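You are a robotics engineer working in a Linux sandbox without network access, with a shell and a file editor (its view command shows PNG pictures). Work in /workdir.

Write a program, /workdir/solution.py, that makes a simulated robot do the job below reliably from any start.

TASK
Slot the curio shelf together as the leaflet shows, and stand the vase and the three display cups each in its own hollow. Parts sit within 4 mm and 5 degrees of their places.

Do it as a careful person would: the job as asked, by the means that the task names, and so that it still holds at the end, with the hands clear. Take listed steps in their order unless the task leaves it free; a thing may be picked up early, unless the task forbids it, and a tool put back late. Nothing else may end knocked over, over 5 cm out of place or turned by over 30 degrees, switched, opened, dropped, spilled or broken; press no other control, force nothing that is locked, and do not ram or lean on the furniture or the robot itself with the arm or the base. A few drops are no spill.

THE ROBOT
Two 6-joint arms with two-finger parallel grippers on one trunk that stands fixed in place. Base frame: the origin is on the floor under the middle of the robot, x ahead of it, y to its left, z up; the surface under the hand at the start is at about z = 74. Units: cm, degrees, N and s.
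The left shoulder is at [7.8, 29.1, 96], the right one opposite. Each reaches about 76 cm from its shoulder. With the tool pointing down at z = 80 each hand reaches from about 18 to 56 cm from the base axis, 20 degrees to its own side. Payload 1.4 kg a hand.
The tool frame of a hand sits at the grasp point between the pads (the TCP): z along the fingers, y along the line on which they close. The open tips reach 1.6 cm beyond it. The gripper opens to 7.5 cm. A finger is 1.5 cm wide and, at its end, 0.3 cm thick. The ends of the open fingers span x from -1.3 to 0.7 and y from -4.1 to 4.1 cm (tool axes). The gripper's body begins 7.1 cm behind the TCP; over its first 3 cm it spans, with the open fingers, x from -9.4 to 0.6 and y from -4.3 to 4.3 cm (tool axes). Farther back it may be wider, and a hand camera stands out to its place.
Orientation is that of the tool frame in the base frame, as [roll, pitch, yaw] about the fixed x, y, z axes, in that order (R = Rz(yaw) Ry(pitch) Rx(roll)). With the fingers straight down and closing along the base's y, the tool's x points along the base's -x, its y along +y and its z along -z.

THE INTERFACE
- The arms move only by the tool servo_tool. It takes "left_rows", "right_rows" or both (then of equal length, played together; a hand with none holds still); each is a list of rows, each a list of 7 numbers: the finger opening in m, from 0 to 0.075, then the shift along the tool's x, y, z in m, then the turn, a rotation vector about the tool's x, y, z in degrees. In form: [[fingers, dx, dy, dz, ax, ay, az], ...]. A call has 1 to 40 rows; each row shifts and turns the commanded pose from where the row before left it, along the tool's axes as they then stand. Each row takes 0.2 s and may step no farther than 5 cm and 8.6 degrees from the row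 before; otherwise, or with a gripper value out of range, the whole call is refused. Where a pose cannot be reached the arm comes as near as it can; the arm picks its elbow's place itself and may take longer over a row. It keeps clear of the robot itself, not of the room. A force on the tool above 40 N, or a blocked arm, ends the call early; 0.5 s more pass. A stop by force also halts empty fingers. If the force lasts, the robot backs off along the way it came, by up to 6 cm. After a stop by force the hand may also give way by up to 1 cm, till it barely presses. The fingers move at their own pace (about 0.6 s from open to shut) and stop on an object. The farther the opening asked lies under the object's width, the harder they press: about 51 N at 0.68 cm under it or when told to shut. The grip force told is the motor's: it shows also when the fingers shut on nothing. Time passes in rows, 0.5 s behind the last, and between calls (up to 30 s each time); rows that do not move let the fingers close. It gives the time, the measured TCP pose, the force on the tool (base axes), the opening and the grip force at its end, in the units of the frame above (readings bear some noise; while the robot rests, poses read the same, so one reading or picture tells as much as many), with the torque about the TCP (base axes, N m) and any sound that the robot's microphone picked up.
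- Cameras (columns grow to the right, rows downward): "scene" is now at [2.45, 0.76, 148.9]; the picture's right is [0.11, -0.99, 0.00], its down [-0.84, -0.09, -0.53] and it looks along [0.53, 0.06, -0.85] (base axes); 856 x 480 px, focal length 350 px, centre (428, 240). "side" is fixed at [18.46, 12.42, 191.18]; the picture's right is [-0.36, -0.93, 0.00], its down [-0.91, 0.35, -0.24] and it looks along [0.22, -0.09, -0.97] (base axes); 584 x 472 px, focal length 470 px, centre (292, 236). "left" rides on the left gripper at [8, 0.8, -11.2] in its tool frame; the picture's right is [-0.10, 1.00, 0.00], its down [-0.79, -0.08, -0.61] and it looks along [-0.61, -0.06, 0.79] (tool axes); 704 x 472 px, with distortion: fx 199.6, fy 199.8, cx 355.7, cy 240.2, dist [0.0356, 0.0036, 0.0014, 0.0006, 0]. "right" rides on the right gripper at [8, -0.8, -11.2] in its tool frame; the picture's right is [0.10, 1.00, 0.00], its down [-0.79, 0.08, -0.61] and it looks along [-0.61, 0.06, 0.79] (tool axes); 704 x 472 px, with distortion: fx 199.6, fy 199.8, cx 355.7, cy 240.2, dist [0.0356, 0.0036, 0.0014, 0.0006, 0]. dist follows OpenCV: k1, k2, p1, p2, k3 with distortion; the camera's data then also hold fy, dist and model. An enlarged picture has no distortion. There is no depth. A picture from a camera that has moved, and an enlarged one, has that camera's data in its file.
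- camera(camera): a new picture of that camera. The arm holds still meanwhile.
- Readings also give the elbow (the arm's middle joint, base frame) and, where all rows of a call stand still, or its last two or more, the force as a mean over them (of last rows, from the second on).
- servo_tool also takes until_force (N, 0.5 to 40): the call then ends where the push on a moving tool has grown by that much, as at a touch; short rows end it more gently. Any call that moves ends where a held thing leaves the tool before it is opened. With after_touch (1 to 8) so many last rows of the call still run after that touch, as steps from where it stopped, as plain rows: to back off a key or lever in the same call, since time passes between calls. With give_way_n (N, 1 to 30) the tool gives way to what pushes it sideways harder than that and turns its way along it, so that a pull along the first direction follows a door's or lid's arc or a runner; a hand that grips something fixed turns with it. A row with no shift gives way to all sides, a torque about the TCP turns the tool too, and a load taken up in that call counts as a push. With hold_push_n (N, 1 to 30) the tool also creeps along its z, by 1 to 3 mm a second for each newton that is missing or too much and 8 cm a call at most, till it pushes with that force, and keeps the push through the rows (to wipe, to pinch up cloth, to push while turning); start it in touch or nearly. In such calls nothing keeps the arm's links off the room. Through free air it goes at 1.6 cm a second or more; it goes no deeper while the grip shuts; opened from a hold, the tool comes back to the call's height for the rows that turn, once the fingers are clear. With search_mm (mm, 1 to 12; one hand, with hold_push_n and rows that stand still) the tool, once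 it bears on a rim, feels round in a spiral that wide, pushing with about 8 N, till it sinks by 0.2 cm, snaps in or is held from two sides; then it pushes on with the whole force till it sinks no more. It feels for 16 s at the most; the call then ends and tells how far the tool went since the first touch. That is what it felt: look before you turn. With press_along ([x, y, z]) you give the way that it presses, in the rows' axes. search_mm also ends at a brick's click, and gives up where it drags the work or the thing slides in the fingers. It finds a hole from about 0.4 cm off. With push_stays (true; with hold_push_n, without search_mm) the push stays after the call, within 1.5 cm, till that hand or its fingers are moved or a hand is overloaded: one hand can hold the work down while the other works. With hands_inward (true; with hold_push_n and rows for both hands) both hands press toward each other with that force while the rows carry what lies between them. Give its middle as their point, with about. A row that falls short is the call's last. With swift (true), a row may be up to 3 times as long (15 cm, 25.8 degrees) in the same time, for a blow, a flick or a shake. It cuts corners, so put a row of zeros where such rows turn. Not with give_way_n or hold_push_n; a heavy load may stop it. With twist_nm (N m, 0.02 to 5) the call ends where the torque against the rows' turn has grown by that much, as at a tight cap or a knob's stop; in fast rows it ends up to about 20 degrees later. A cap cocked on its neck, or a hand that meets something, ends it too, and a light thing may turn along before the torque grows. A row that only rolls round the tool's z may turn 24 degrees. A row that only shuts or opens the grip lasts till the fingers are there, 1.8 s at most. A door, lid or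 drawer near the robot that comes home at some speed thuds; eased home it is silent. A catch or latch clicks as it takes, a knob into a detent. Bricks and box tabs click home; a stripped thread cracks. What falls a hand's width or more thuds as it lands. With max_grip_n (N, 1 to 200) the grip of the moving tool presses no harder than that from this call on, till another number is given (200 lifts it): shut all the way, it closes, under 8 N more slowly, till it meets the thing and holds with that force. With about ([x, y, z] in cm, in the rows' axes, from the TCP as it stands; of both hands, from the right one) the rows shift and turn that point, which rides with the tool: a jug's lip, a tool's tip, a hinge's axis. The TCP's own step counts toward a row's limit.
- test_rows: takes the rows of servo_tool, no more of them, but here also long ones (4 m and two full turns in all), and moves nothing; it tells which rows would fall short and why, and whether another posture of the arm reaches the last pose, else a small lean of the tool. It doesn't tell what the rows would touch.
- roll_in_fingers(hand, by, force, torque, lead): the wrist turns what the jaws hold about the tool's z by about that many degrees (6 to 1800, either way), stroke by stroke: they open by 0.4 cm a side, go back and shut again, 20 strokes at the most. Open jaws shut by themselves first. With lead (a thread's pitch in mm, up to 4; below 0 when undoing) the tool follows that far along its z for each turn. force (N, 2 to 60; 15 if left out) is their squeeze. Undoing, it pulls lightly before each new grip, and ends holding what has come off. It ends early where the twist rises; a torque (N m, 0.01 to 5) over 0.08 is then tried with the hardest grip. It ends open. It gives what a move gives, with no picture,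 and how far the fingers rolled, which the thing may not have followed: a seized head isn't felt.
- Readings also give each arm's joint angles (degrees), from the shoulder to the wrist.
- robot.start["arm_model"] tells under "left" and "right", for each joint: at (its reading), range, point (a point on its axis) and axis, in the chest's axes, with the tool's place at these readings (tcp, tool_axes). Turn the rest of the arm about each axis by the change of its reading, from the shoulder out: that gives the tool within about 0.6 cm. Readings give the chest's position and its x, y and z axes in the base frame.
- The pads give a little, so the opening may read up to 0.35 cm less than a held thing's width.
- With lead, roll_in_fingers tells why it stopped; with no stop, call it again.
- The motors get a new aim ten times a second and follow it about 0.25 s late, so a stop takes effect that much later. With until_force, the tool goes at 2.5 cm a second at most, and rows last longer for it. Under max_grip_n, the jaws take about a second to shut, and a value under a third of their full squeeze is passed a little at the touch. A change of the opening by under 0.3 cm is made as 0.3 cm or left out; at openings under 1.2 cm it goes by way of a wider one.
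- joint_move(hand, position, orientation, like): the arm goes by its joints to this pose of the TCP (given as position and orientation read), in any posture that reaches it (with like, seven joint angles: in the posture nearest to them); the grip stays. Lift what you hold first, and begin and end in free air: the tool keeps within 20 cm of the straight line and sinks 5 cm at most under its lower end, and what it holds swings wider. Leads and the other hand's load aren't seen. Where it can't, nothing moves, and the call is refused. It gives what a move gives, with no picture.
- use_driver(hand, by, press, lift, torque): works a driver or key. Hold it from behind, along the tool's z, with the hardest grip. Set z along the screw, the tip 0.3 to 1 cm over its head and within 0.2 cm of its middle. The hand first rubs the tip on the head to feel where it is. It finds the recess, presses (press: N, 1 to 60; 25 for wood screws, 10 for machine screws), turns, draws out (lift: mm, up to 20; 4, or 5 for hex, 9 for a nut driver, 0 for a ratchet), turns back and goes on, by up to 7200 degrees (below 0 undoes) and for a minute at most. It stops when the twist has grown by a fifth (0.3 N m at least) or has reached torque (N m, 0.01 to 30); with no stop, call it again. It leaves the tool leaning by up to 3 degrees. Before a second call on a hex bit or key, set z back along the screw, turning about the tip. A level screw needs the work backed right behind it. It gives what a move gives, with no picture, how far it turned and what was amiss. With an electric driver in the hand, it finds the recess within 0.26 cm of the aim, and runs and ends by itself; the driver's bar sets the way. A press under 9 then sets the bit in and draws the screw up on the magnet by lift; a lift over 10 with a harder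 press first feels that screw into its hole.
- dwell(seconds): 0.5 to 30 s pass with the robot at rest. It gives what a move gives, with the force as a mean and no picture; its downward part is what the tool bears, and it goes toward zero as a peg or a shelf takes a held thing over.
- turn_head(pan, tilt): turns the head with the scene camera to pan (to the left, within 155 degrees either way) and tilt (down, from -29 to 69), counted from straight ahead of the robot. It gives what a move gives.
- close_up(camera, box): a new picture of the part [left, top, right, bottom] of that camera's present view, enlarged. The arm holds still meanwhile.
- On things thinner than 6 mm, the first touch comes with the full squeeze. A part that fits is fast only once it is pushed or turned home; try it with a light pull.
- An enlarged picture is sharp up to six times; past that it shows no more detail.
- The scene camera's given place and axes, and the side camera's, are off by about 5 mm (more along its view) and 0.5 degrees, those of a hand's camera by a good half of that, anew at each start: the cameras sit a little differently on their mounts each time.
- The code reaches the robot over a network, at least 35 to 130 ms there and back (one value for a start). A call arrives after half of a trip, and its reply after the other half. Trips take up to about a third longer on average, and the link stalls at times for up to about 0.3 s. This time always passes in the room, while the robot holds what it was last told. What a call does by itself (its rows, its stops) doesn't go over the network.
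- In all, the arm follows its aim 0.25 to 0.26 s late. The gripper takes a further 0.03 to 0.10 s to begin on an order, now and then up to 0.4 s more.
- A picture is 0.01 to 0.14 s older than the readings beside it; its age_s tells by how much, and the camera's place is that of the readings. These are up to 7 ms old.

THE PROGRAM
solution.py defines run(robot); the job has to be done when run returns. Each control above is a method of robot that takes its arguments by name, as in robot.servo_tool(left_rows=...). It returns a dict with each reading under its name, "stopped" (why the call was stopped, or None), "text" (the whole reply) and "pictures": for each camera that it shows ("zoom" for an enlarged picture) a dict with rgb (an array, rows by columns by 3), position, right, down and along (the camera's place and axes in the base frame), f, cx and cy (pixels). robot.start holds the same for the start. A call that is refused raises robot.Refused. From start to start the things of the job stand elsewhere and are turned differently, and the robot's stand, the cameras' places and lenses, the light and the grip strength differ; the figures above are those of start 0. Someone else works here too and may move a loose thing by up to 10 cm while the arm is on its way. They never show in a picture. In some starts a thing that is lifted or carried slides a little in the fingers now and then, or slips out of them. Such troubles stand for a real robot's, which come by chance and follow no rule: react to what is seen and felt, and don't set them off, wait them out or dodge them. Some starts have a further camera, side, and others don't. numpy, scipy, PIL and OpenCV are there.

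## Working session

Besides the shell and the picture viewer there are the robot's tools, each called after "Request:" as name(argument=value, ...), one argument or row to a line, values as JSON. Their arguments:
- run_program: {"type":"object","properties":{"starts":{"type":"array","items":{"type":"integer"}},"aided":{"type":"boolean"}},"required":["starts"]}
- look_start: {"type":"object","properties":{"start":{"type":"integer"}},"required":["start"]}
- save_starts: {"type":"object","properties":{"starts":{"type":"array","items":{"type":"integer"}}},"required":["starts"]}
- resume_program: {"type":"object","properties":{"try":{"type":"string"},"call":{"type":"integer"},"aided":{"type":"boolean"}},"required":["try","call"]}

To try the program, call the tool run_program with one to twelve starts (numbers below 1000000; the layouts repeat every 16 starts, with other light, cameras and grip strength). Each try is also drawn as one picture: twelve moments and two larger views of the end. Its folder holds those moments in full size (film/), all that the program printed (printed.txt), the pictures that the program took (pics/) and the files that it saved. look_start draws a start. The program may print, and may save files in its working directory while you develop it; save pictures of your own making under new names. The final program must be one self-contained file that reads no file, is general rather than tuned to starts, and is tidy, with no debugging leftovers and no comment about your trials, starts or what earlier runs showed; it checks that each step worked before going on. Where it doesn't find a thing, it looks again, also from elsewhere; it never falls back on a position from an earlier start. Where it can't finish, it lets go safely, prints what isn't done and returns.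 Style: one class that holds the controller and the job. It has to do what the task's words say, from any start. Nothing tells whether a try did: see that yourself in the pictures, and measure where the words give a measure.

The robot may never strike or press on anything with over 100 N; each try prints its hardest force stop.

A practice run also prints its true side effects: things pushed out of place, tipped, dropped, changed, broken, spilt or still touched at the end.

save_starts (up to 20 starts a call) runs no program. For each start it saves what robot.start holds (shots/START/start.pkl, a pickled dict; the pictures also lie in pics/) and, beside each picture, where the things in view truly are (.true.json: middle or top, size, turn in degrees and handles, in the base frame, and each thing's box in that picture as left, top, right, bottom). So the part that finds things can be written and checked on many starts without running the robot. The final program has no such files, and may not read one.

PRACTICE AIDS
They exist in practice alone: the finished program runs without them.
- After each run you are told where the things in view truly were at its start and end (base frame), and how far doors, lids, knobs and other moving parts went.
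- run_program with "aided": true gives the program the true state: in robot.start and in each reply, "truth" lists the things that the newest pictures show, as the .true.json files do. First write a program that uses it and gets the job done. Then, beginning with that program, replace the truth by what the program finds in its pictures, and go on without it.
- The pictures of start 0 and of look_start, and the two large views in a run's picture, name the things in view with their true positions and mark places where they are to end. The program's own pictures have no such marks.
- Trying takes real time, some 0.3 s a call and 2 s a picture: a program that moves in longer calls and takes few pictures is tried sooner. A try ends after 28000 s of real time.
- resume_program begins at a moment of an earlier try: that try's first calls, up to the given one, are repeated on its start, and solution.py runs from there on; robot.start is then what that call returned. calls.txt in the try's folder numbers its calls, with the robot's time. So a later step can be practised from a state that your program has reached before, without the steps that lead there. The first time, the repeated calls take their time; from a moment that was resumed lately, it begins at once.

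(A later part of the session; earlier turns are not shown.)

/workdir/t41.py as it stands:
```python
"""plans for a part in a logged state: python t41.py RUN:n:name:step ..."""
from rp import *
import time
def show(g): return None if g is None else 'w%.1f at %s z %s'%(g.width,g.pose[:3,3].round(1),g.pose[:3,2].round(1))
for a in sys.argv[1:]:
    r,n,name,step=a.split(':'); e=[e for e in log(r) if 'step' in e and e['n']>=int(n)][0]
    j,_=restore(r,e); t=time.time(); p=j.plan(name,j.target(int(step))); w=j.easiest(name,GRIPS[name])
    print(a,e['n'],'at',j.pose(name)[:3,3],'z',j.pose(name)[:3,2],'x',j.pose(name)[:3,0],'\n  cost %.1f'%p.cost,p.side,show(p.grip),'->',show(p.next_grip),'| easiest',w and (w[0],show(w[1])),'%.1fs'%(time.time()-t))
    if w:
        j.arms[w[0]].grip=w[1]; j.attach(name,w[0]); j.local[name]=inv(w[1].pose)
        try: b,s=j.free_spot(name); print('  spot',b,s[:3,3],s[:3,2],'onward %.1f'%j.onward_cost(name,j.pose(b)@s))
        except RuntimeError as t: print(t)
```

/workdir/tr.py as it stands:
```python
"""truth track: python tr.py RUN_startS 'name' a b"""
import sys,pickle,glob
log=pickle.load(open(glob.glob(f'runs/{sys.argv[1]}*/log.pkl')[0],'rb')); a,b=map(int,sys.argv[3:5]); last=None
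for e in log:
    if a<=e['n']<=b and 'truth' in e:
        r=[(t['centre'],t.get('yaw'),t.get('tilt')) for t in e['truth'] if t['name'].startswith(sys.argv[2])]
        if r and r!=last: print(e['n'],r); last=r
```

Request:
run_program(
  starts=[112,113,114,115,117,118,120,122,124,125,126,127],
  aided=true,
)

```text
start 112: the program ran to its end; ended at 1228 s after 591 calls; force stops 0; side effects: none; picture: runs/031_start112/film.png
truly, at the start (base frame, cm): shelf plinth middle [55.1, 16.6, 75.3], turned -93.0 degrees; short upright middle [44.3, -11.9, 79.0], turned -84.0 degrees; short upright middle [44.9, -17.8, 79.0], turned -84.0 degrees; short upright middle [45.5, -23.8, 79.0], turned -84.0 degrees; short upright middle [53.9, -10.9, 79.0], turned -84.0 degrees; short upright middle [54.5, -16.9, 79.0], turned -84.0 degrees; tall upright middle [55.1, -22.8, 82.6], turned -84.0 degrees; medium shelf board middle [31.5, 29.3, 74.6], turned -85.0 degrees; display cup middle [50.7, 42.1, 75.5], turned 132.0 degrees; long shelf board middle [41.9, 14.9, 74.6], turned -97.0 degrees; display cup middle [66.2, 53.4, 75.5], turned 97.0 degrees; short shelf board middle [32.9, -7.0, 74.6], turned -66.0 degrees; display cup middle [40.0, 46.5, 75.5], turned 42.0 degrees; bud vase middle [64.1, 42.1, 78.8], turned 5.0 degrees; notched bearer middle [46.5, -47.2, 75.0], turned 0.0 degrees; drip pan middle [46.5, -36.5, 75.1], turned 0.0 degrees
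truly, at the end (base frame, cm): shelf plinth middle [55.1, 16.6, 75.3], turned -93.0 degrees; short upright middle [55.7, 30.0, 79.6], turned -93.0 degrees; short upright middle [55.3, 22.0, 86.8], turned -93.0 degrees; short upright middle [55.1, 17.8, 94.0], turned -93.0 degrees; short upright middle [55.0, 16.0, 79.6], turned -93.0 degrees; short upright middle [54.6, 7.8, 94.0], turned -93.0 degrees; tall upright middle [54.4, 3.1, 83.2], turned -93.0 degrees; medium shelf board middle [55.4, 23.0, 83.2], turned -92.0 degrees; display cup middle [55.5, 26.4, 85.0], turned 95.0 degrees; long shelf board middle [54.9, 12.5, 90.4], turned -93.0 degrees; display cup middle [54.9, 12.7, 92.2], turned 44.0 degrees; short shelf board middle [54.8, 12.7, 97.6], turned -93.0 degrees; display cup middle [54.8, 12.8, 99.4], turned -52.0 degrees; bud vase middle [54.7, 9.6, 81.0], turned -27.0 degrees
        miss 0.04 above [0.02 0.02] lean 0.2  at [-0.04  0.02]
[585 1218s]   placed real 1802s robot 1392s
[591 1228s] SURVEY 2s missing [] built 13 off {}
[591 1228s] END real 1812s

start 113: the program ran to its end; ended at 1346 s after 635 calls; force stops 0; side effects: none; picture: runs/031_start113/film.png
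truly, at the start (base frame, cm): shelf plinth middle [56.6, 3.7, 75.3], turned -99.0 degrees; short upright middle [35.7, -18.7, 79.0], turned -91.0 degrees; short upright middle [35.6, -24.7, 79.0], turned -91.0 degrees; short upright middle [35.6, -30.7, 79.0], turned -91.0 degrees; short upright middle [45.3, -18.8, 79.0], turned -91.0 degrees; short upright middle [45.2, -24.8, 79.0], turned -91.0 degrees; tall upright middle [45.2, -30.8, 82.6], turned -91.0 degrees; medium shelf board middle [31.1, 14.6, 74.6], turned -93.0 degrees; display cup middle [31.3, 37.8, 75.5], turned 71.0 degrees; long shelf board middle [40.7, 6.9, 74.6], turned -92.0 degrees; display cup middle [41.1, 35.1, 75.5], turned 78.0 degrees; short shelf board middle [32.5, -6.6, 74.6], turned -89.0 degrees; display cup middle [59.4, 34.4, 75.5], turned -121.0 degrees; bud vase middle [49.6, 30.0, 78.8], turned 106.0 degrees; slotted block middle [40.4, -24.8, 75.0], turned -91.0 degrees; drip pan middle [46.5, -46.5, 75.1], turned 0.0 degrees
truly, at the end (base frame, cm): shelf plinth middle [56.6, 3.7, 75.3], turned -99.0 degrees; short upright middle [55.1, -4.9, 94.0], turned -99.0 degrees; short upright middle [56.7, 4.9, 94.0], turned -99.0 degrees; short upright middle [57.4, 9.1, 86.8], turned -100.0 degrees; short upright middle [58.7, 17.0, 79.6], turned -99.0 degrees; short upright middle [56.4, 3.2, 79.6], turned -99.0 degrees; tall upright middle [54.4, -9.6, 83.2], turned -99.0 degrees; medium shelf board middle [57.6, 10.1, 83.2], turned -99.0 degrees; display cup middle [58.2, 13.4, 85.0], turned -27.0 degrees; long shelf board middle [55.9, -0.2, 90.4], turned -99.0 degrees; display cup middle [56.0, -0.1, 92.2], turned -25.0 degrees; short shelf board middle [55.9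, 0.0, 97.6], turned -99.0 degrees; display cup middle [55.9, 0.0, 99.4], turned -141.0 degrees; bud vase middle [55.4, -3.1, 81.0], turned 32.0 degrees
        miss 0.01 above [0.02 0.02] lean 0.2  at [-0.01 -0.01]
[629 1336s]   placed real 1975s robot 1511s
[635 1345s] SURVEY 1s missing [] built 13 off {}
[635 1345s] END real 1983s

start 114: the program ran to its end; ended at 1161 s after 568 calls; force stops 0; side effects: none; picture: runs/031_start114/film.png
truly, at the start (base frame, cm): shelf plinth middle [56.1, 6.8, 75.3], turned -81.0 degrees; short upright middle [41.9, -15.8, 79.0], turned -91.0 degrees; short upright middle [41.8, -21.8, 79.0], turned -91.0 degrees; short upright middle [41.6, -27.8, 79.0], turned -91.0 degrees; short upright middle [51.5, -16.0, 79.0], turned -91.0 degrees; short upright middle [51.4, -22.0, 79.0], turned -91.0 degrees; tall upright middle [51.2, -28.0, 82.6], turned -91.0 degrees; medium shelf board middle [29.2, 16.7, 74.6], turned -89.0 degrees; display cup middle [36.3, 38.1, 75.5], turned -69.0 degrees; long shelf board middle [41.6, 12.4, 74.6], turned -85.0 degrees; display cup middle [69.0, 32.7, 75.5], turned 167.0 degrees; short shelf board middle [31.2, -10.5, 74.6], turned -102.0 degrees; display cup middle [65.3, 43.3, 75.5], turned -31.0 degrees; bud vase middle [46.7, 33.2, 78.8], turned 48.0 degrees; drip pan middle [46.5, -41.5, 75.1], turned 0.0 degrees; notched bearer middle [46.5, -52.2, 75.0], turned 0.0 degrees
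truly, at the end (base frame, cm): shelf plinth middle [56.1, 6.8, 75.3], turned -81.0 degrees; short upright middle [54.0, 20.2, 79.6], turned -81.0 degrees; short upright middle [55.2, 12.3, 86.8], turned -81.0 degrees; short upright middle [57.4, -1.8, 94.0], turned -81.0 degrees; short upright middle [56.1, 6.4, 79.6], turned -81.0 degrees; short upright middle [55.8, 8.1, 94.0], turned -81.0 degrees; tall upright middle [58.1, -6.5, 83.2], turned -81.0 degrees; medium shelf board middle [55.0, 13.3, 83.2], turned -81.0 degrees; display cup middle [54.6, 16.5, 85.0], turned -165.0 degrees; long shelf board middle [56.6, 2.9, 90.4], turned -81.0 degrees; display cup middle [56.6, 3.1, 92.2], turned 147.0 degrees; short shelf board middle [56.6, 3.1, 97.6], turned -81.0 degrees; display cup middle [56.5, 3.2, 99.4], turned -70.0 degrees; bud vase middle [57.1, 0.1, 81.0], turned 48.0 degrees
        miss 0.14 above [0.02 0.02] lean 0.8  at [-0.13  0.05]
[562 1149s]   placed real 1682s robot 1268s
[568 1161s] SURVEY 2s missing [] built 13 off {}
[568 1161s] END real 1693s

start 115: the program ran to its end; ended at 1156 s after 572 calls; force stops 0; side effects: none; picture: runs/031_start115/film.png
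truly, at the start (base frame, cm): shelf plinth middle [52.2, 2.6, 75.3], turned -88.0 degrees; short upright middle [41.3, -19.8, 79.0], turned -100.0 degrees; short upright middle [40.3, -25.7, 79.0], turned -100.0 degrees; short upright middle [39.3, -31.6, 79.0], turned -100.0 degrees; short upright middle [50.8, -21.4, 79.0], turned -100.0 degrees; short upright middle [49.8, -27.3, 79.0], turned -100.0 degrees; tall upright middle [48.8, -33.2, 82.6], turned -100.0 degrees; medium shelf board middle [25.7, 19.0, 74.6], turned -98.0 degrees; display cup middle [53.7, 26.5, 75.5], turned -76.0 degrees; long shelf board middle [36.3, 5.8, 74.6], turned -100.0 degrees; display cup middle [50.9, 42.6, 75.5], turned 112.0 degrees; short shelf board middle [24.9, -7.8, 74.6], turned -96.0 degrees; display cup middle [30.4, 34.4, 75.5], turned 47.0 degrees; bud vase middle [70.8, 38.8, 78.8], turned 83.0 degrees; slotted block middle [45.0, -26.5, 75.0], turned -100.0 degrees; drip pan middle [41.5, -46.5, 75.1], turned 0.0 degrees
truly, at the end (base frame, cm): shelf plinth middle [52.2, 2.6, 75.3], turned -88.0 degrees; short upright middle [51.7, 16.1, 79.6], turned -88.0 degrees; short upright middle [52.2, 3.8, 94.0], turned -88.0 degrees; short upright middle [52.5, -6.2, 94.0], turned -89.0 degrees; short upright middle [52.2, 2.1, 79.6], turned -88.0 degrees; short upright middle [52.0, 8.1, 86.8], turned -88.0 degrees; tall upright middle [52.7, -10.9, 83.2], turned -88.0 degrees; medium shelf board middle [51.9, 9.1, 83.2], turned -88.0 degrees; display cup middle [51.8, 12.4, 85.0], turned -103.0 degrees; long shelf board middle [52.3, -1.4, 90.4], turned -88.0 degrees; display cup middle [52.4, -1.2, 92.2], turned 2.0 degrees; short shelf board middle [52.3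, -1.2, 97.6], turned 92.0 degrees; display cup middle [52.3, -1.1, 99.4], turned -57.0 degrees; bud vase middle [52.5, -4.3, 81.0], turned 53.0 degrees
        miss 0.10 above [0.01 0.01] lean 0.1  at [-0.09  0.04]
[566 1146s]   placed real 1696s robot 1267s
[572 1156s] SURVEY 1s missing [] built 13 off {}
[572 1156s] END real 1705s

start 117: the program ran to its end; ended at 1361 s after 666 calls; force stops 0; side effects: none; picture: runs/031_start117/film.png
truly, at the start (base frame, cm): shelf plinth middle [56.0, 5.5, 75.3], turned -72.0 degrees; short upright middle [44.0, -17.4, 79.0], turned -107.0 degrees; short upright middle [42.3, -23.2, 79.0], turned -107.0 degrees; short upright middle [40.5, -28.9, 79.0], turned -107.0 degrees; short upright middle [53.2, -20.2, 79.0], turned -107.0 degrees; short upright middle [51.5, -25.9, 79.0], turned -107.0 degrees; tall upright middle [49.7, -31.7, 82.6], turned -107.0 degrees; medium shelf board middle [37.0, 27.0, 74.6], turned 106.0 degrees; display cup middle [63.6, 29.2, 75.5], turned -159.0 degrees; long shelf board middle [40.9, 3.5, 74.6], turned -89.0 degrees; display cup middle [49.0, 29.9, 75.5], turned 29.0 degrees; short shelf board middle [32.1, -2.3, 74.6], turned -91.0 degrees; display cup middle [55.6, 41.0, 75.5], turned -172.0 degrees; bud vase middle [33.5, 41.7, 78.8], turned 50.0 degrees; slotted block middle [46.9, -24.6, 75.0], turned -107.0 degrees
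truly, at the end (base frame, cm): shelf plinth middle [56.0, 5.5, 75.3], turned -71.0 degrees; short upright middle [51.7, 18.3, 79.6], turned -71.0 degrees; short upright middle [54.3, 10.7, 86.8], turned -72.0 degrees; short upright middle [58.8, -2.8, 94.0], turned -72.0 degrees; short upright middle [56.2, 5.0, 79.6], turned -71.0 degrees; short upright middle [55.7, 6.7, 94.0], turned -73.0 degrees; tall upright middle [60.3, -7.3, 83.2], turned -72.0 degrees; medium shelf board middle [54.0, 11.7, 83.2], turned -72.0 degrees; display cup middle [53.0, 14.8, 85.0], turned -149.0 degrees; long shelf board middle [57.3, 1.7, 90.4], turned -72.0 degrees; display cup middle [57.4, 1.9, 92.2], turned -23.0 degrees; short shelf board middle [57.2, 1.9, 97.6], turned 108.0 degrees; display cup middle [57.2, 1.9, 99.4], turned 134.0 degrees; bud vase middle [58.2, -1.0, 81.0], turned -43.0 degrees
        miss 0.07 above [0.01 0.01] lean 0.2  at [-0.06 -0.03]
[660 1351s]   placed real 2002s robot 1537s
[666 1361s] SURVEY 1s missing [] built 13 off {}
[666 1361s] END real 2010s

start 118: the program ran to its end; ended at 1089 s after 553 calls; force stops 0; side effects: none; picture: runs/031_start118/film.png
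truly, at the start (base frame, cm): shelf plinth middle [56.4, 7.8, 75.3], turned -82.0 degrees; short upright middle [44.9, -17.8, 79.0], turned -85.0 degrees; short upright middle [45.4, -23.8, 79.0], turned -85.0 degrees; short upright middle [46.0, -29.8, 79.0], turned -85.0 degrees; short upright middle [54.4, -16.9, 79.0], turned -85.0 degrees; short upright middle [55.0, -22.9, 79.0], turned -85.0 degrees; tall upright middle [55.5, -28.9, 82.6], turned -85.0 degrees; medium shelf board middle [30.0, 24.4, 74.6], turned -86.0 degrees; display cup middle [39.2, 29.3, 75.5], turned 60.0 degrees; long shelf board middle [42.1, 4.8, 74.6], turned -87.0 degrees; display cup middle [43.6, 45.2, 75.5], turned -166.0 degrees; short shelf board middle [30.8, -1.2, 74.6], turned -99.0 degrees; display cup middle [64.6, 38.1, 75.5], turned 144.0 degrees; bud vase middle [72.2, 31.1, 78.8], turned 90.0 degrees; notched bearer middle [46.5, -52.2, 75.0], turned 0.0 degrees; drip pan middle [46.5, -41.5, 75.1], turned 0.0 degrees
truly, at the end (base frame, cm): shelf plinth middle [56.4, 7.8, 75.3], turned -82.0 degrees; short upright middle [54.5, 21.2, 79.6], turned -82.0 degrees; short upright middle [55.6, 13.2, 86.8], turned -82.0 degrees; short upright middle [57.7, -0.9, 94.0], turned -82.0 degrees; short upright middle [56.5, 7.3, 79.6], turned -82.0 degrees; short upright middle [56.3, 9.0, 94.0], turned -82.0 degrees; tall upright middle [58.3, -5.6, 83.2], turned -82.0 degrees; medium shelf board middle [55.5, 14.2, 83.2], turned -82.0 degrees; display cup middle [55.1, 17.4, 85.0], turned 97.0 degrees; long shelf board middle [57.0, 3.8, 90.4], turned -82.0 degrees; display cup middle [57.0, 3.9, 92.2], turned 91.0 degrees; short shelf board middle [57.0, 4.0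, 97.6], turned -82.0 degrees; display cup middle [57.1, 3.9, 99.4], turned 110.0 degrees; bud vase middle [57.6, 0.9, 81.0], turned 66.0 degrees
        miss 0.07 above [0.03 0.03] lean 0.2  at [-0.   -0.07]
[547 1080s]   placed real 1565s robot 1182s
[553 1089s] SURVEY 1s missing [] built 13 off {}
[553 1089s] END real 1573s

start 120: the program ran to its end; ended at 1381 s after 685 calls; force stops 0; side effects: none; picture: runs/031_start120/film.png
truly, at the start (base frame, cm): shelf plinth middle [55.1, 14.4, 75.3], turned -99.0 degrees; short upright middle [34.8, -11.9, 79.0], turned -76.0 degrees; short upright middle [36.3, -17.7, 79.0], turned -76.0 degrees; short upright middle [37.8, -23.5, 79.0], turned -76.0 degrees; short upright middle [44.1, -9.5, 79.0], turned -76.0 degrees; short upright middle [45.6, -15.3, 79.0], turned -76.0 degrees; tall upright middle [47.1, -21.1, 82.6], turned -76.0 degrees; medium shelf board middle [32.0, 27.6, 74.6], turned 83.0 degrees; display cup middle [33.7, 51.8, 75.5], turned 29.0 degrees; long shelf board middle [41.3, 21.6, 74.6], turned -92.0 degrees; display cup middle [57.1, 41.8, 75.5], turned 175.0 degrees; short shelf board middle [33.0, 9.0, 74.6], turned -92.0 degrees; display cup middle [60.6, 54.3, 75.5], turned 47.0 degrees; bud vase middle [41.9, 51.0, 78.8], turned -19.0 degrees; slotted block middle [41.0, -16.5, 75.0], turned -76.0 degrees; drip pan middle [46.5, -36.5, 75.1], turned 0.0 degrees
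truly, at the end (base frame, cm): shelf plinth middle [55.1, 14.4, 75.3], turned -99.0 degrees; short upright middle [55.0, 13.9, 79.6], turned -99.0 degrees; short upright middle [53.7, 5.7, 94.0], turned -99.0 degrees; short upright middle [55.3, 15.6, 94.0], turned -99.0 degrees; short upright middle [57.2, 27.7, 79.6], turned -99.0 degrees; short upright middle [56.0, 19.8, 86.8], turned -99.0 degrees; tall upright middle [52.9, 1.1, 83.2], turned -99.0 degrees; medium shelf board middle [56.1, 20.8, 83.2], turned -99.0 degrees; display cup middle [56.6, 24.1, 85.0], turned -46.0 degrees; long shelf board middle [54.5, 10.4, 90.4], turned -99.0 degrees; display cup middle [54.5, 10.6, 92.2], turned 153.0 degrees; short shelf board middle [54.5, 10.6, 97.6], turned -99.0 degrees; display cup middle [54.5, 10.7, 99.4], turned -33.0 degrees; bud vase middle [54.0, 7.6, 81.0], turned -115.0 degrees
        miss 0.04 above [0.02 0.02] lean 0.1  at [-0.03  0.04]
[679 1371s]   placed real 2024s robot 1519s
[685 1380s] SURVEY 1s missing [] built 13 off {}
[685 1380s] END real 2033s

start 122: the program ran to its end; ended at 1191 s after 587 calls; force stops 0; side effects: none; picture: runs/031_start122/film.png
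truly, at the start (base frame, cm): shelf plinth middle [55.0, 6.0, 75.3], turned -79.0 degrees; short upright middle [44.8, -20.4, 79.0], turned -78.0 degrees; short upright middle [46.1, -26.3, 79.0], turned -78.0 degrees; short upright middle [47.3, -32.2, 79.0], turned -78.0 degrees; short upright middle [54.2, -18.4, 79.0], turned -78.0 degrees; short upright middle [55.4, -24.3, 79.0], turned -78.0 degrees; tall upright middle [56.7, -30.2, 82.6], turned -78.0 degrees; medium shelf board middle [32.0, 20.5, 74.6], turned -85.0 degrees; display cup middle [41.8, 28.9, 75.5], turned -66.0 degrees; long shelf board middle [40.8, 4.6, 74.6], turned -92.0 degrees; display cup middle [69.9, 27.7, 75.5], turned -15.0 degrees; short shelf board middle [31.7, -13.5, 74.6], turned -89.0 degrees; display cup middle [50.6, 28.9, 75.5], turned -50.0 degrees; bud vase middle [64.8, 40.2, 78.8], turned 72.0 degrees; drip pan middle [46.5, -46.5, 75.1], turned 0.0 degrees; notched bearer middle [46.5, -57.2, 75.0], turned 0.0 degrees
truly, at the end (base frame, cm): shelf plinth middle [55.0, 6.0, 75.3], turned -79.0 degrees; short upright middle [52.5, 19.3, 79.6], turned -79.0 degrees; short upright middle [54.8, 7.2, 94.0], turned -81.0 degrees; short upright middle [54.0, 11.4, 86.8], turned -80.0 degrees; short upright middle [55.1, 5.6, 79.6], turned -79.0 degrees; short upright middle [56.6, -2.7, 94.0], turned -80.0 degrees; tall upright middle [57.4, -7.3, 83.2], turned -80.0 degrees; medium shelf board middle [53.8, 12.4, 83.2], turned -79.0 degrees; display cup middle [53.1, 15.6, 85.0], turned -41.0 degrees; long shelf board middle [55.7, 2.1, 90.4], turned -80.0 degrees; display cup middle [55.7, 2.2, 92.2], turned -16.0 degrees; short shelf board middle [55.7, 2.3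, 97.6], turned 100.0 degrees; display cup middle [55.7, 2.2, 99.4], turned -26.0 degrees; bud vase middle [56.2, -0.9, 81.0], turned 30.0 degrees
        miss 0.06 above [0.02 0.02] lean 0.3  at [-0.06 -0.02]
[581 1180s]   placed real 1758s robot 1322s
[587 1190s] SURVEY 1s missing [] built 13 off {}
[587 1190s] END real 1767s

start 124: the program ran to its end; ended at 1346 s after 643 calls; force stops 0; side effects: none; picture: runs/031_start124/film.png
truly, at the start (base frame, cm): shelf plinth middle [49.4, 7.3, 75.3], turned 93.0 degrees; short upright middle [39.8, -17.5, 79.0], turned -74.0 degrees; short upright middle [41.4, -23.3, 79.0], turned -74.0 degrees; short upright middle [43.1, -29.0, 79.0], turned -74.0 degrees; short upright middle [49.1, -14.9, 79.0], turned -74.0 degrees; short upright middle [50.7, -20.7, 79.0], turned -74.0 degrees; tall upright middle [52.3, -26.5, 82.6], turned -74.0 degrees; medium shelf board middle [22.3, 10.0, 74.6], turned -106.0 degrees; display cup middle [42.0, 29.8, 75.5], turned -32.0 degrees; long shelf board middle [36.0, 3.5, 74.6], turned -91.0 degrees; display cup middle [29.8, 41.4, 75.5], turned -80.0 degrees; short shelf board middle [20.1, -9.2, 74.6], turned -103.0 degrees; display cup middle [48.2, 44.0, 75.5], turned -143.0 degrees; bud vase middle [51.3, 34.1, 78.8], turned 152.0 degrees; drip pan middle [36.5, -46.5, 75.1], turned 0.0 degrees; notched bearer middle [36.5, -57.2, 75.0], turned 0.0 degrees
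truly, at the end (base frame, cm): shelf plinth middle [49.4, 7.3, 75.3], turned 93.0 degrees; short upright middle [49.0, 16.1, 94.0], turned -87.0 degrees; short upright middle [49.7, 1.8, 86.8], turned -87.0 degrees; short upright middle [49.4, 7.8, 79.6], turned -87.0 degrees; short upright middle [50.2, -6.1, 79.6], turned -87.0 degrees; short upright middle [49.6, 6.1, 94.0], turned -87.0 degrees; tall upright middle [48.7, 20.8, 83.2], turned -87.0 degrees; medium shelf board middle [49.7, 0.8, 83.2], turned 93.0 degrees; display cup middle [49.9, -2.5, 85.0], turned -18.0 degrees; long shelf board middle [49.2, 11.3, 90.4], turned 93.0 degrees; display cup middle [49.3, 11.0, 92.2], turned 173.0 degrees; short shelf board middle [49.3, 11.1, 97.6], turned -87.0 degrees; display cup middle [49.2, 11.1, 99.4], turned 138.0 degrees; bud vase middle [48.9, 14.2, 81.0], turned 167.0 degrees
        miss 0.22 above [0.05 0.05] lean 0.6  at [-0.2  -0.08]
[637 1334s]   placed real 1905s robot 1478s
[643 1346s] SURVEY 1s missing [] built 13 off {}
[643 1346s] END real 1915s

start 125: the program ran to its end; ended at 1282 s after 632 calls; force stops 0; side effects: none; picture: runs/031_start125/film.png
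truly, at the start (base frame, cm): shelf plinth middle [59.8, 11.2, 75.3], turned -91.0 degrees; short upright middle [42.1, -12.1, 79.0], turned -84.0 degrees; short upright middle [42.7, -18.1, 79.0], turned -84.0 degrees; short upright middle [43.4, -24.0, 79.0], turned -84.0 degrees; short upright middle [51.6, -11.1, 79.0], turned -84.0 degrees; short upright middle [52.3, -17.1, 79.0], turned -84.0 degrees; tall upright middle [52.9, -23.0, 82.6], turned -84.0 degrees; medium shelf board middle [35.8, 25.6, 74.6], turned -94.0 degrees; display cup middle [49.8, 28.2, 75.5], turned -87.0 degrees; long shelf board middle [47.1, 11.4, 74.6], turned -94.0 degrees; display cup middle [63.9, 47.4, 75.5], turned 11.0 degrees; short shelf board middle [37.3, 6.6, 74.6], turned -100.0 degrees; display cup middle [62.9, 36.6, 75.5], turned -169.0 degrees; bud vase middle [48.1, 48.1, 78.8], turned -41.0 degrees; notched bearer middle [51.5, -47.2, 75.0], turned 0.0 degrees; notched bearer middle [51.5, -51.5, 75.0], turned 0.0 degrees
truly, at the end (base frame, cm): shelf plinth middle [59.8, 11.2, 75.3], turned -91.0 degrees; short upright middle [60.0, 24.7, 79.6], turned -91.0 degrees; short upright middle [59.8, 16.7, 86.8], turned -91.0 degrees; short upright middle [59.7, 12.5, 94.0], turned -91.0 degrees; short upright middle [59.8, 10.7, 79.6], turned -91.0 degrees; short upright middle [59.6, 2.5, 94.0], turned -91.0 degrees; tall upright middle [59.6, -2.2, 83.2], turned -91.0 degrees; medium shelf board middle [59.8, 17.7, 83.2], turned -91.0 degrees; display cup middle [59.9, 21.0, 85.0], turned -74.0 degrees; long shelf board middle [59.7, 7.3, 90.4], turned -91.0 degrees; display cup middle [59.7, 7.4, 92.2], turned -20.0 degrees; short shelf board middle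 [59.6, 7.5, 97.6], turned -91.0 degrees; display cup middle [59.6, 7.4, 99.4], turned 163.0 degrees; bud vase middle [59.8, 4.1, 81.0], turned -134.0 degrees
        miss 0.07 above [-0. -0.] lean 0.2  at [-0.06 -0.04]
[626 1272s]   placed real 1865s robot 1418s
[632 1281s] SURVEY 2s missing [] built 13 off {}
[632 1281s] END real 1874s

start 126: the program ran to its end; ended at 1175 s after 578 calls; force stops 0; side effects: none; picture: runs/031_start126/film.png
truly, at the start (base frame, cm): shelf plinth middle [50.2, 11.7, 75.3], turned 104.0 degrees; short upright middle [47.8, -10.8, 79.0], turned -96.0 degrees; short upright middle [47.2, -16.8, 79.0], turned -96.0 degrees; short upright middle [46.6, -22.7, 79.0], turned -96.0 degrees; short upright middle [57.3, -11.7, 79.0], turned -96.0 degrees; short upright middle [56.7, -17.7, 79.0], turned -96.0 degrees; tall upright middle [56.2, -23.7, 82.6], turned -96.0 degrees; medium shelf board middle [26.0, 24.9, 74.6], turned -89.0 degrees; display cup middle [25.9, 54.2, 75.5], turned -167.0 degrees; long shelf board middle [48.5, 38.5, 74.6], turned -162.0 degrees; display cup middle [40.3, 50.7, 75.5], turned 106.0 degrees; short shelf board middle [32.7, -1.0, 74.6], turned 57.0 degrees; display cup middle [56.3, 52.3, 75.5], turned 93.0 degrees; bud vase middle [31.0, 40.8, 78.8], turned 22.0 degrees; notched bearer middle [41.5, -47.2, 75.0], turned 0.0 degrees; drip pan middle [41.5, -36.5, 75.1], turned 0.0 degrees
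truly, at the end (base frame, cm): shelf plinth middle [50.2, 11.7, 75.3], turned 104.0 degrees; short upright middle [53.4, -1.5, 79.6], turned -76.0 degrees; short upright middle [51.4, 6.3, 86.8], turned -76.0 degrees; short upright middle [48.0, 20.1, 94.0], turned -76.0 degrees; short upright middle [50.0, 12.1, 79.6], turned -76.0 degrees; short upright middle [50.4, 10.4, 94.0], turned -76.0 degrees; tall upright middle [46.9, 24.8, 83.2], turned -76.0 degrees; medium shelf board middle [51.7, 5.3, 83.2], turned 104.0 degrees; display cup middle [52.5, 2.1, 85.0], turned 75.0 degrees; long shelf board middle [49.2, 15.5, 90.4], turned 104.0 degrees; display cup middle [49.2, 15.3, 92.2], turned 7.0 degrees; short shelf board middle [49.2, 15.3, 97.6], turned 104.0 degrees; display cup middle [49.2, 15.1, 99.4], turned 21.0 degrees; bud vase middle [48.5, 18.5, 81.0], turned -13.0 degrees
        miss 0.07 above [0.02 0.02] lean 0.1  at [ 0.02 -0.06]
[572 1165s]   placed real 1665s robot 1284s
[578 1175s] SURVEY 2s missing [] built 13 off {}
[578 1175s] END real 1676s

start 127: the program ran to its end; ended at 1166 s after 585 calls; force stops 0; side effects: none; picture: runs/031_start127/film.png
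truly, at the start (base frame, cm): shelf plinth middle [51.5, 7.6, 75.3], turned -79.0 degrees; short upright middle [43.7, -14.4, 79.0], turned -91.0 degrees; short upright middle [43.5, -20.4, 79.0], turned -91.0 degrees; short upright middle [43.4, -26.4, 79.0], turned -91.0 degrees; short upright middle [53.3, -14.6, 79.0], turned -91.0 degrees; short upright middle [53.1, -20.6, 79.0], turned -91.0 degrees; tall upright middle [53.0, -26.6, 82.6], turned -91.0 degrees; medium shelf board middle [33.4, 31.8, 74.6], turned 177.0 degrees; display cup middle [57.5, 30.3, 75.5], turned 22.0 degrees; long shelf board middle [36.5, 2.8, 74.6], turned -86.0 degrees; display cup middle [40.9, 46.3, 75.5], turned -6.0 degrees; short shelf board middle [28.2, -15.7, 74.6], turned 89.0 degrees; display cup middle [28.3, 43.0, 75.5], turned -160.0 degrees; bud vase middle [54.9, 40.4, 78.8], turned 80.0 degrees; drip pan middle [41.5, -41.5, 75.1], turned 0.0 degrees; notched bearer middle [41.5, -52.2, 75.0], turned 0.0 degrees
truly, at the end (base frame, cm): shelf plinth middle [51.5, 7.6, 75.3], turned -79.0 degrees; short upright middle [48.8, 20.8, 79.6], turned -78.0 degrees; short upright middle [50.3, 13.0, 86.8], turned -79.0 degrees; short upright middle [53.1, -1.1, 94.0], turned -79.0 degrees; short upright middle [51.6, 7.1, 79.6], turned -78.0 degrees; short upright middle [51.2, 8.8, 94.0], turned -79.0 degrees; tall upright middle [54.1, -5.6, 83.2], turned -78.0 degrees; medium shelf board middle [50.2, 13.9, 83.2], turned -78.0 degrees; display cup middle [49.5, 17.2, 85.0], turned 8.0 degrees; long shelf board middle [52.2, 3.6, 90.4], turned -79.0 degrees; display cup middle [52.2, 3.9, 92.2], turned -125.0 degrees; short shelf board middle [52.1, 3.8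, 97.6], turned 101.0 degrees; display cup middle [52.2, 3.8, 99.4], turned 85.0 degrees; bud vase middle [52.8, 0.7, 81.0], turned 41.0 degrees
        miss 0.06 above [0.02 0.02] lean 0.3  at [-0.   -0.06]
[579 1157s]   placed real 1679s robot 1264s
[585 1166s] SURVEY 2s missing [] built 13 off {}
[585 1166s] END real 1689s
```

```bash
cd /workdir && python ev2.py 031 | cut -c1-220 | head -80; ls runs/031_start112 runs/027_start200
```

```text
== 112 301(TL long board) *long shelf board at [43.1 20.5 74.6] -97.0 was [41.9 14.9 74.6]; 303 !long board isnt where it was.; 560(TL red cup) *display cup at [40.6 46.3 75.5] 40.0 was [40 46.5 75.5]
== 113 241(TL vase) *bud vase at [42.2 29.5 78.8] 111.0 was [49.6 30 78.8]; 243 !vase isnt where it was.
== 114 
== 115 460(PR u1) press 6 in
== 117 254(PL vase) !vase doesnt sit right.; 574(PR short board) press 6 in; 579 press 10 in; 586 NOT IN
== 118 
== 120 141(TL medium board) !! call 142 [stopped in row 9 (left hand): the held thing left the tool; the commanded pose is now the measured one] [13.6, 12.1, 0.0, 135.3, 27.7, 73.2, -83.3] [0.5, -10.5, 0.0, 73.1, 50.4, 9
== 122 
== 124 138(TL medium board) PLACE left medium board on None; 500(PL u5) DRAW right short board; 508 *short shelf board at [22.1 -7.8 74.6] -104.0 was [20.1 -9.2 74.6]; 508 *short shelf board at [23 -7.9 74.6] -106.0 was 
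== 125 173(PR medium board) NOT IN; 292(TL u3) *uat [42.9 -19 79 ] -81.0 was [42.7 -18.1 79 ]; 292 *uat [43.8 -24.9 79 ] -81.0 was [43.4 -24 79 ]; 536(TL short board) PLACE left short board on None
== 126 113(PR tall upR) NOT IN; 146(TL medium board) PLACE left medium board on None; 361(TL yellow cup) *display cup at [41.2 50.6 75.5] 103.0 was [40.3 50.7 75.5]
== 127 135(TL medium board) PLACE left medium board on None; 138 !! call 139 [stopped in row 12 (left hand): the held thing left the tool; the commanded pose is now the measured one] [15.6, 23.5, 0.0, 141.6, 14.3, 63.0, 
runs/027_start200:
calls.txt
film
film.png
pics
printed.txt
solution.py

runs/031_start112:
calls.txt
film
film.png
log.pkl
log.txt
pics
printed.txt
solution.py
```

```bash
cd /workdir && python ev2.py 031 | grep -E "== (120|127|124|125|126)" | cut -c1-1200; cat sl.py; python sl.py 031_start117 235 285 | cut -c1-200
```

```text
== 120 141(TL medium board) !! call 142 [stopped in row 9 (left hand): the held thing left the tool; the commanded pose is now the measured one] [13.6, 12.1, 0.0, 135.3, 27.7, 73.2, -83.3] [0.5, -10.5, 0.0, 73.1, 50.4, 90.7, -0.3]; 141 !left arm stopped: stopped in row 9 (left hand): the held thing left the tool; the commanded pose is now the measured one.; 251(PL vase) !! call 252 [stopped in row 7 (left hand): the held thing left the tool; the commanded pose is now the measured one] [-13.3, 16.2, 0.0, 97.8, 27.7, 85.8, -3.0] [0.7, -10.1, 0.0, 75.2, 49.2, 90.7, 0.1]; 251 !left arm stopped: stopped in row 7 (left hand): the held thing left the tool; the commanded pose is now the measured one.; 259 !vase is out of reach.
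== 124 138(TL medium board) PLACE left medium board on None; 500(PL u5) DRAW right short board; 508 *short shelf board at [22.1 -7.8 74.6] -104.0 was [20.1 -9.2 74.6]; 508 *short shelf board at [23 -7.9 74.6] -106.0 was [22.1 -7.8 74.6]; 544(TR short board) PLACE right short board on None
== 125 173(PR medium board) NOT IN; 292(TL u3) *uat [42.9 -19 79 ] -81.0 was [42.7 -18.1 79 ]; 292 *uat [43.8 -24.9 79 ] -81.0 was [43.4 -24 79 ]; 536(TL short board) PLACE left short board on None
== 126 113(PR tall upR) NOT IN; 146(TL medium board) PLACE left medium board on None; 361(TL yellow cup) *display cup at [41.2 50.6 75.5] 103.0 was [40.3 50.7 75.5]
== 127 135(TL medium board) PLACE left medium board on None; 138 !! call 139 [stopped in row 12 (left hand): the held thing left the tool; the commanded pose is now the measured one] [15.6, 23.5, 0.0, 141.6, 14.3, 63.0, 88.0] [-0.5, -11.1, 0.0, 73.4, 50.7, 89.6, -0.5]; 138 !left arm stopped: stopped in row 12 (left hand): the held thing left the tool; the commanded pose is now the measured one.; 355(TL yellow cup) *display cup at [48 50.5 75.5] -5.0 was [40.9 46.3 75.5]; 357 !yellow cup isnt where it was.
"""compact log: python sl.py RUN from to"""
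import sys,glob,re
L=open(glob.glob('/workdir/runs/%s*'%sys.argv[1])[0]+'/log.txt').read().replace('\n        miss',' | miss').split('\n'); on=False
for l in L:
    m=re.match(r'\[(\d+) ',l)
    if m: on=int(sys.argv[2])<=int(m[1])<=int(sys.argv[3])
    if on:
        l=re.sub(r'^\[(\d+) \d+s\]',r'\1',l); l=re.sub(r' +',' ',l); l=re.sub(r'(?<![\d])0\.','.',l).replace('[ ','[').replace(' ]',']')
        l=re.sub(r'look (\w) [a-z ]+\d? ag',r'\1',l); print(l[:230])
235 l .85/.88 hand [.04 .06 -.06] .7° part [-.01 . .01] .8°
235 PLACE left vase on plinth
239 l .79/.80 hand [-.24 .31 -.13] .2° part [-.03 -.03 .08] .3° err [-. -.06 .01] | miss .84 above [2.31 2.31] lean .7 at [-.83 .11]
239 watch right
241 r .71/.76 hand [.11 -.21 .04] .4° part [-.09 .02 .03] .6°
245 l .84/.80 hand [-.02 .01 .02] .2° part [.06 -.03 .09] .4° err [-.04 -.01 -.02] | miss .18 above [.88 .88] lean .6 at [-.18 -.01]
249 l .85/.80 hand [.01 .03 .04] .1° part [.13 -.02 -.17] 2.3° err [-.01 .03 -.] | miss .26 above [.3 .3] lean 2.1 at [-.26 .04]
254 l .86/.81 hand [. -.03 -.13] .2° part [.32 .08 .16] 6.8° err [.02 -.01 -.04] | miss .26 above [.19 .19] lean 6.5 at [-.25 .05]
Setback: the vase doesn't sit right.
264 SURVEY 3s missing [] built 5 off {}
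264 TAKE right vase w 2.6 at [-.26 -.7 4.61] q [35. 47. 79. 5. 119. 25.]
266 r .79/.78 hand [-.32 .35 -.01] .4° part [-.02 -.09 -.02] .2°
268 r .74/.79 hand [.01 -.06 -.03] .2° part [.13 .36 -.21] 3.2°
270 r .73/.77 hand [-.04 .03 -.02] .0° part [.03 -.02 -.01] .4°
272 r .65/.78 hand [.04 -.03 .02] .1° part [-.02 -.07 .06] .0°
273 width 2.55 17.3
275 r .71/.79 hand [-.02 -.01 -.17] .1° part [-.17 -.19 .02] 6.8°
275 PLACE right vase on plinth
278 r .79/.85 hand [.22 -.3 .13] .5° part [.02 .02 -.03] .7° err [.02 -.08 -.02] | miss .32 above [4.18 4.18] lean 1.4 at [.14 -.29]
278 watch left
280 l .55/.74 hand [.25 .76 -.08] .4° part [-.05 .04 .05] .5°
284 r .70/.79 hand [. -.02 -.02] .4° part [.05 -.04 -.01] .7° err [.04 -.1 .02] | miss .21 above [1.12 1.12] lean .7 at [-.15 -.15]
```

```bash
cd /workdir && python sl.py 031_start120 246 330 | grep -v "^[0-9]* [lr] .*hand" | cut -c1-220; python tr.py 031_start120 vase 240 330 2>/dev/null | head -20
```

```text
249 width 2.55 16.5
251 PLACE left vase on plinth
 !! call 252 ['stopped in row 7 (left hand): the held thing left the tool; the commanded pose is now the measured one'] [-13.3, 16.2, .0, 97.8, 27.7, 85.8, -3.0] [.7, -10.1, .0, 75.2, 49.2, 90.7, .1]
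Setback: the left arm stopped: stopped in row 7 (left hand): the held thing left the tool; the commanded pose is now the measured one.
259 SURVEY 4s missing [] built 5 off {}
Setback: the vase is out of reach.
263 SURVEY 3s missing [] built 5 off {}
Setback: the vase is out of reach.
267 SURVEY 1s missing [] built 5 off {}
Setback: the vase is out of reach.
271 SURVEY 3s missing [] built 5 off {}
Setback: the vase is out of reach.
275 SURVEY 1s missing [] built 5 off {}
Setback: the vase is out of reach.
279 SURVEY 2s missing [] built 5 off {}
Setback: the vase is out of reach.
283 SURVEY 2s missing [] built 5 off {}
283 TAKE left short upright 2 w 1.2 at [. .52 2.1] q [58. 79. 22. 58. 135. 64.]
298 width 1.12 57.9
300 PLACE left short upright 2 on plinth
303 watch right
317 press 3 in
327 placed real 892s robot 594s
```

```bash
cd /workdir && python sl.py 031_start120 327 420 | grep -v "^[0-9]* [lr] .*hand" | cut -c1-220; cat tr.py; python t41.py "031_start120:259:vase:5"; grep -n "vase at" runs/031_start120/log.txt | head
```

```text
327 placed real 892s robot 594s
333 SURVEY 1s missing [] built 6 off {}
333 TAKE left vase w 4.9 at [-.46 . -1.19] q [-11. 49. 82. 38. 69. -67.]
340 width 4.78 17.5
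342 HANDOVER vase [36.41 7.2 99.81] cost 5.8
344 TAKE right vase w 2.6 at [.65 -.37 4.61] q [35. 6. 136. -54. 55. 15.]
354 width 2.55 16.3
358 PLACE right vase on plinth
361 watch left
380 placed real 1073s robot 746s
386 SURVEY 2s missing [] built 7 off {}
386 TAKE left long board w 5.8 at [-4.77 . 1.35] q [1. 34. 114. 30. 63. -91.]
393 width 5.72 58.1
395 HANDOVER long board [40.76 -7.11 99.36] cost 3.5
397 TAKE right long board w 1.2 at [2.14 -1.9 .] q [19. -1. 114. 19. 71. 47.]
407 width 1.18 57.8
411 PLACE right long board on plinth
414 watch left
"""truth track: python tr.py RUN_startS 'name' a b"""
import sys,pickle,glob
log=pickle.load(open(glob.glob(f'runs/{sys.argv[1]}*/log.pkl')[0],'rb')); a,b=map(int,sys.argv[3:5]); last=None
for e in log:
    if a<=e['n']<=b and 'truth' in e:
        r=[(t['centre'],t.get('yaw'),t.get('tilt')) for t in e['truth'] if t['name'].startswith(sys.argv[2])]
        if r and r!=last: print(e['n'],r); last=r
031_start120:259:vase:5 259 at [52.26 36.46 76.48] z [ 0.57 -0.82 -0.  ] x [-0. -0. -1.] 
  cost inf left w2.6 at [-0.   0.   5.3] z [-0.3  0.  -0.9] -> None | easiest None 1.2s
```

View /workdir/runs/031_start120/film.png

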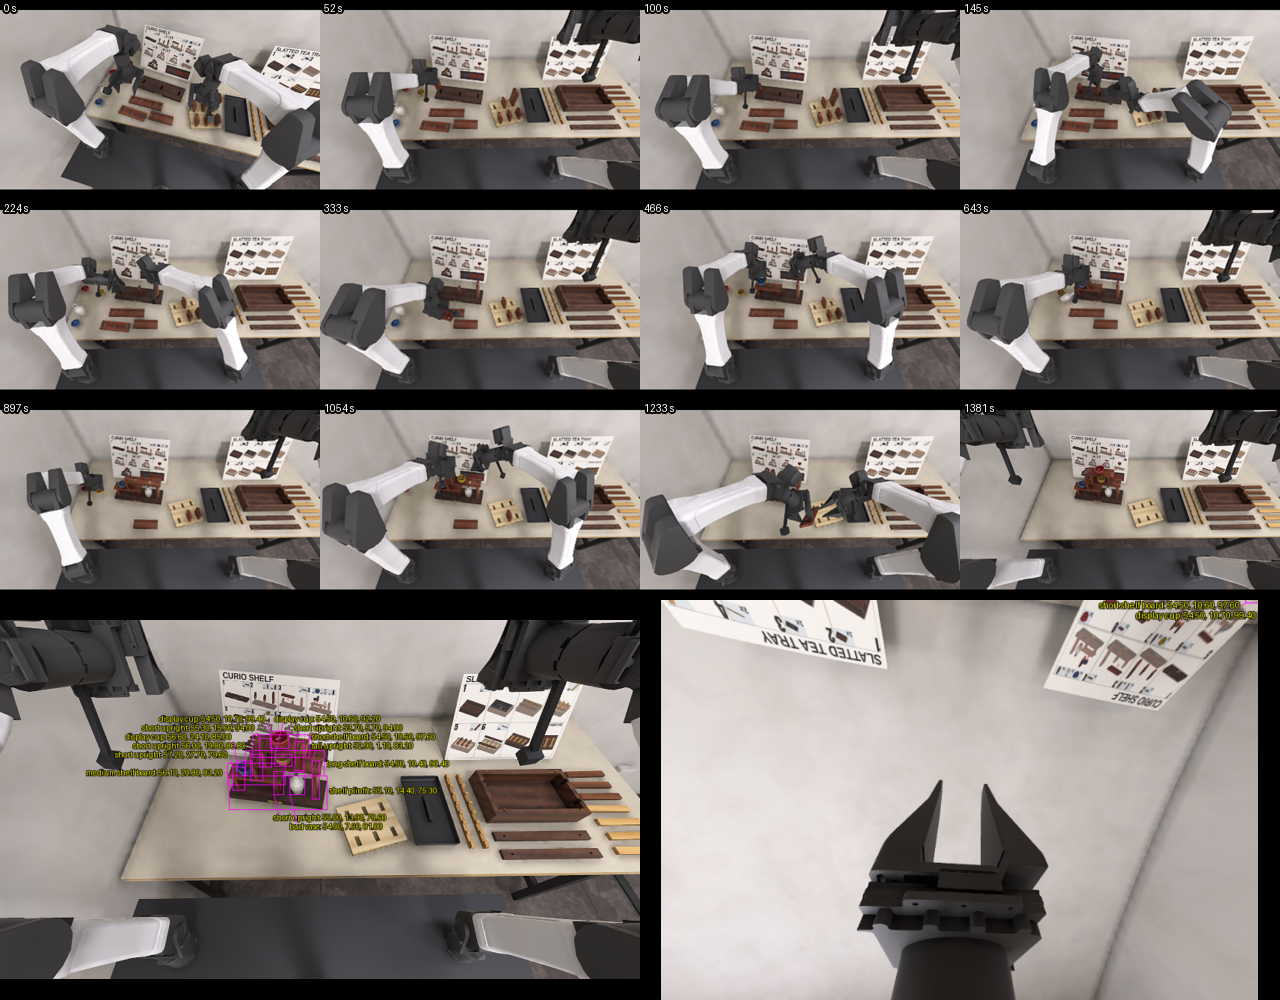

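```bash
cd /workdir && python tr.py 031_start120 "bud vase" 240 345; cat t41.py; python t41.py "031_start120:279:vase:5" "031_start120:333:vase:5"
```

```text
242 [([41.9, 51.0, 78.8], -19.0, 0)]
251 [([41.4, 50.7, 81.9], -19.0, 1)]
259 [([53.1, 36.0, 76.5], 30.0, 88)]
342 [([52.8, 35.9, 79.4], 34.0, 89)]
344 [([37.1, 7.5, 99.9], -35.0, 34)]
"""plans for a part in a logged state: python t41.py RUN:n:name:step ..."""
from rp import *
import time
def show(g): return None if g is None else 'w%.1f at %s z %s'%(g.width,g.pose[:3,3].round(1),g.pose[:3,2].round(1))
for a in sys.argv[1:]:
    r,n,name,step=a.split(':'); e=[e for e in log(r) if 'step' in e and e['n']>=int(n)][0]
    j,_=restore(r,e); t=time.time(); p=j.plan(name,j.target(int(step))); w=j.easiest(name,GRIPS[name])
    print(a,e['n'],'at',j.pose(name)[:3,3],'z',j.pose(name)[:3,2],'x',j.pose(name)[:3,0],'\n  cost %.1f'%p.cost,p.side,show(p.grip),'->',show(p.next_grip),'| easiest',w and (w[0],show(w[1])),'%.1fs'%(time.time()-t))
    if w:
        j.arms[w[0]].grip=w[1]; j.attach(name,w[0]); j.local[name]=inv(w[1].pose)
        try: b,s=j.free_spot(name); print('  spot',b,s[:3,3],s[:3,2],'onward %.1f'%j.onward_cost(name,j.pose(b)@s))
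        except RuntimeError as t: print(t)
031_start120:279:vase:5 279 at [52.17 36.38 76.58] z [ 0.57 -0.82  0.  ] x [ 0. -0. -1.] 
  cost inf left w2.6 at [-0.   0.   5.3] z [-0.3  0.  -0.9] -> None | easiest None 1.1s
031_start120:333:vase:5 333 at [52.13 36.31 76.66] z [ 0.56 -0.83  0.01] x [ 0.02 -0.   -1.  ] 
  cost 11.8 left w4.9 at [-0.5  0.  -1.2] z [0.9 0.  0.3] -> w2.6 at [ 0.5 -0.6  4.6] z [-0.6  0.7 -0.5] | easiest ('left', 'w4.9 at [-0.5  0.  -1.2] z [0.9 0.  0.3]') 1.6s
  spot None [30.48 32.83 76.83] [ 0.47  0.81 -0.34] onward 3.2
```

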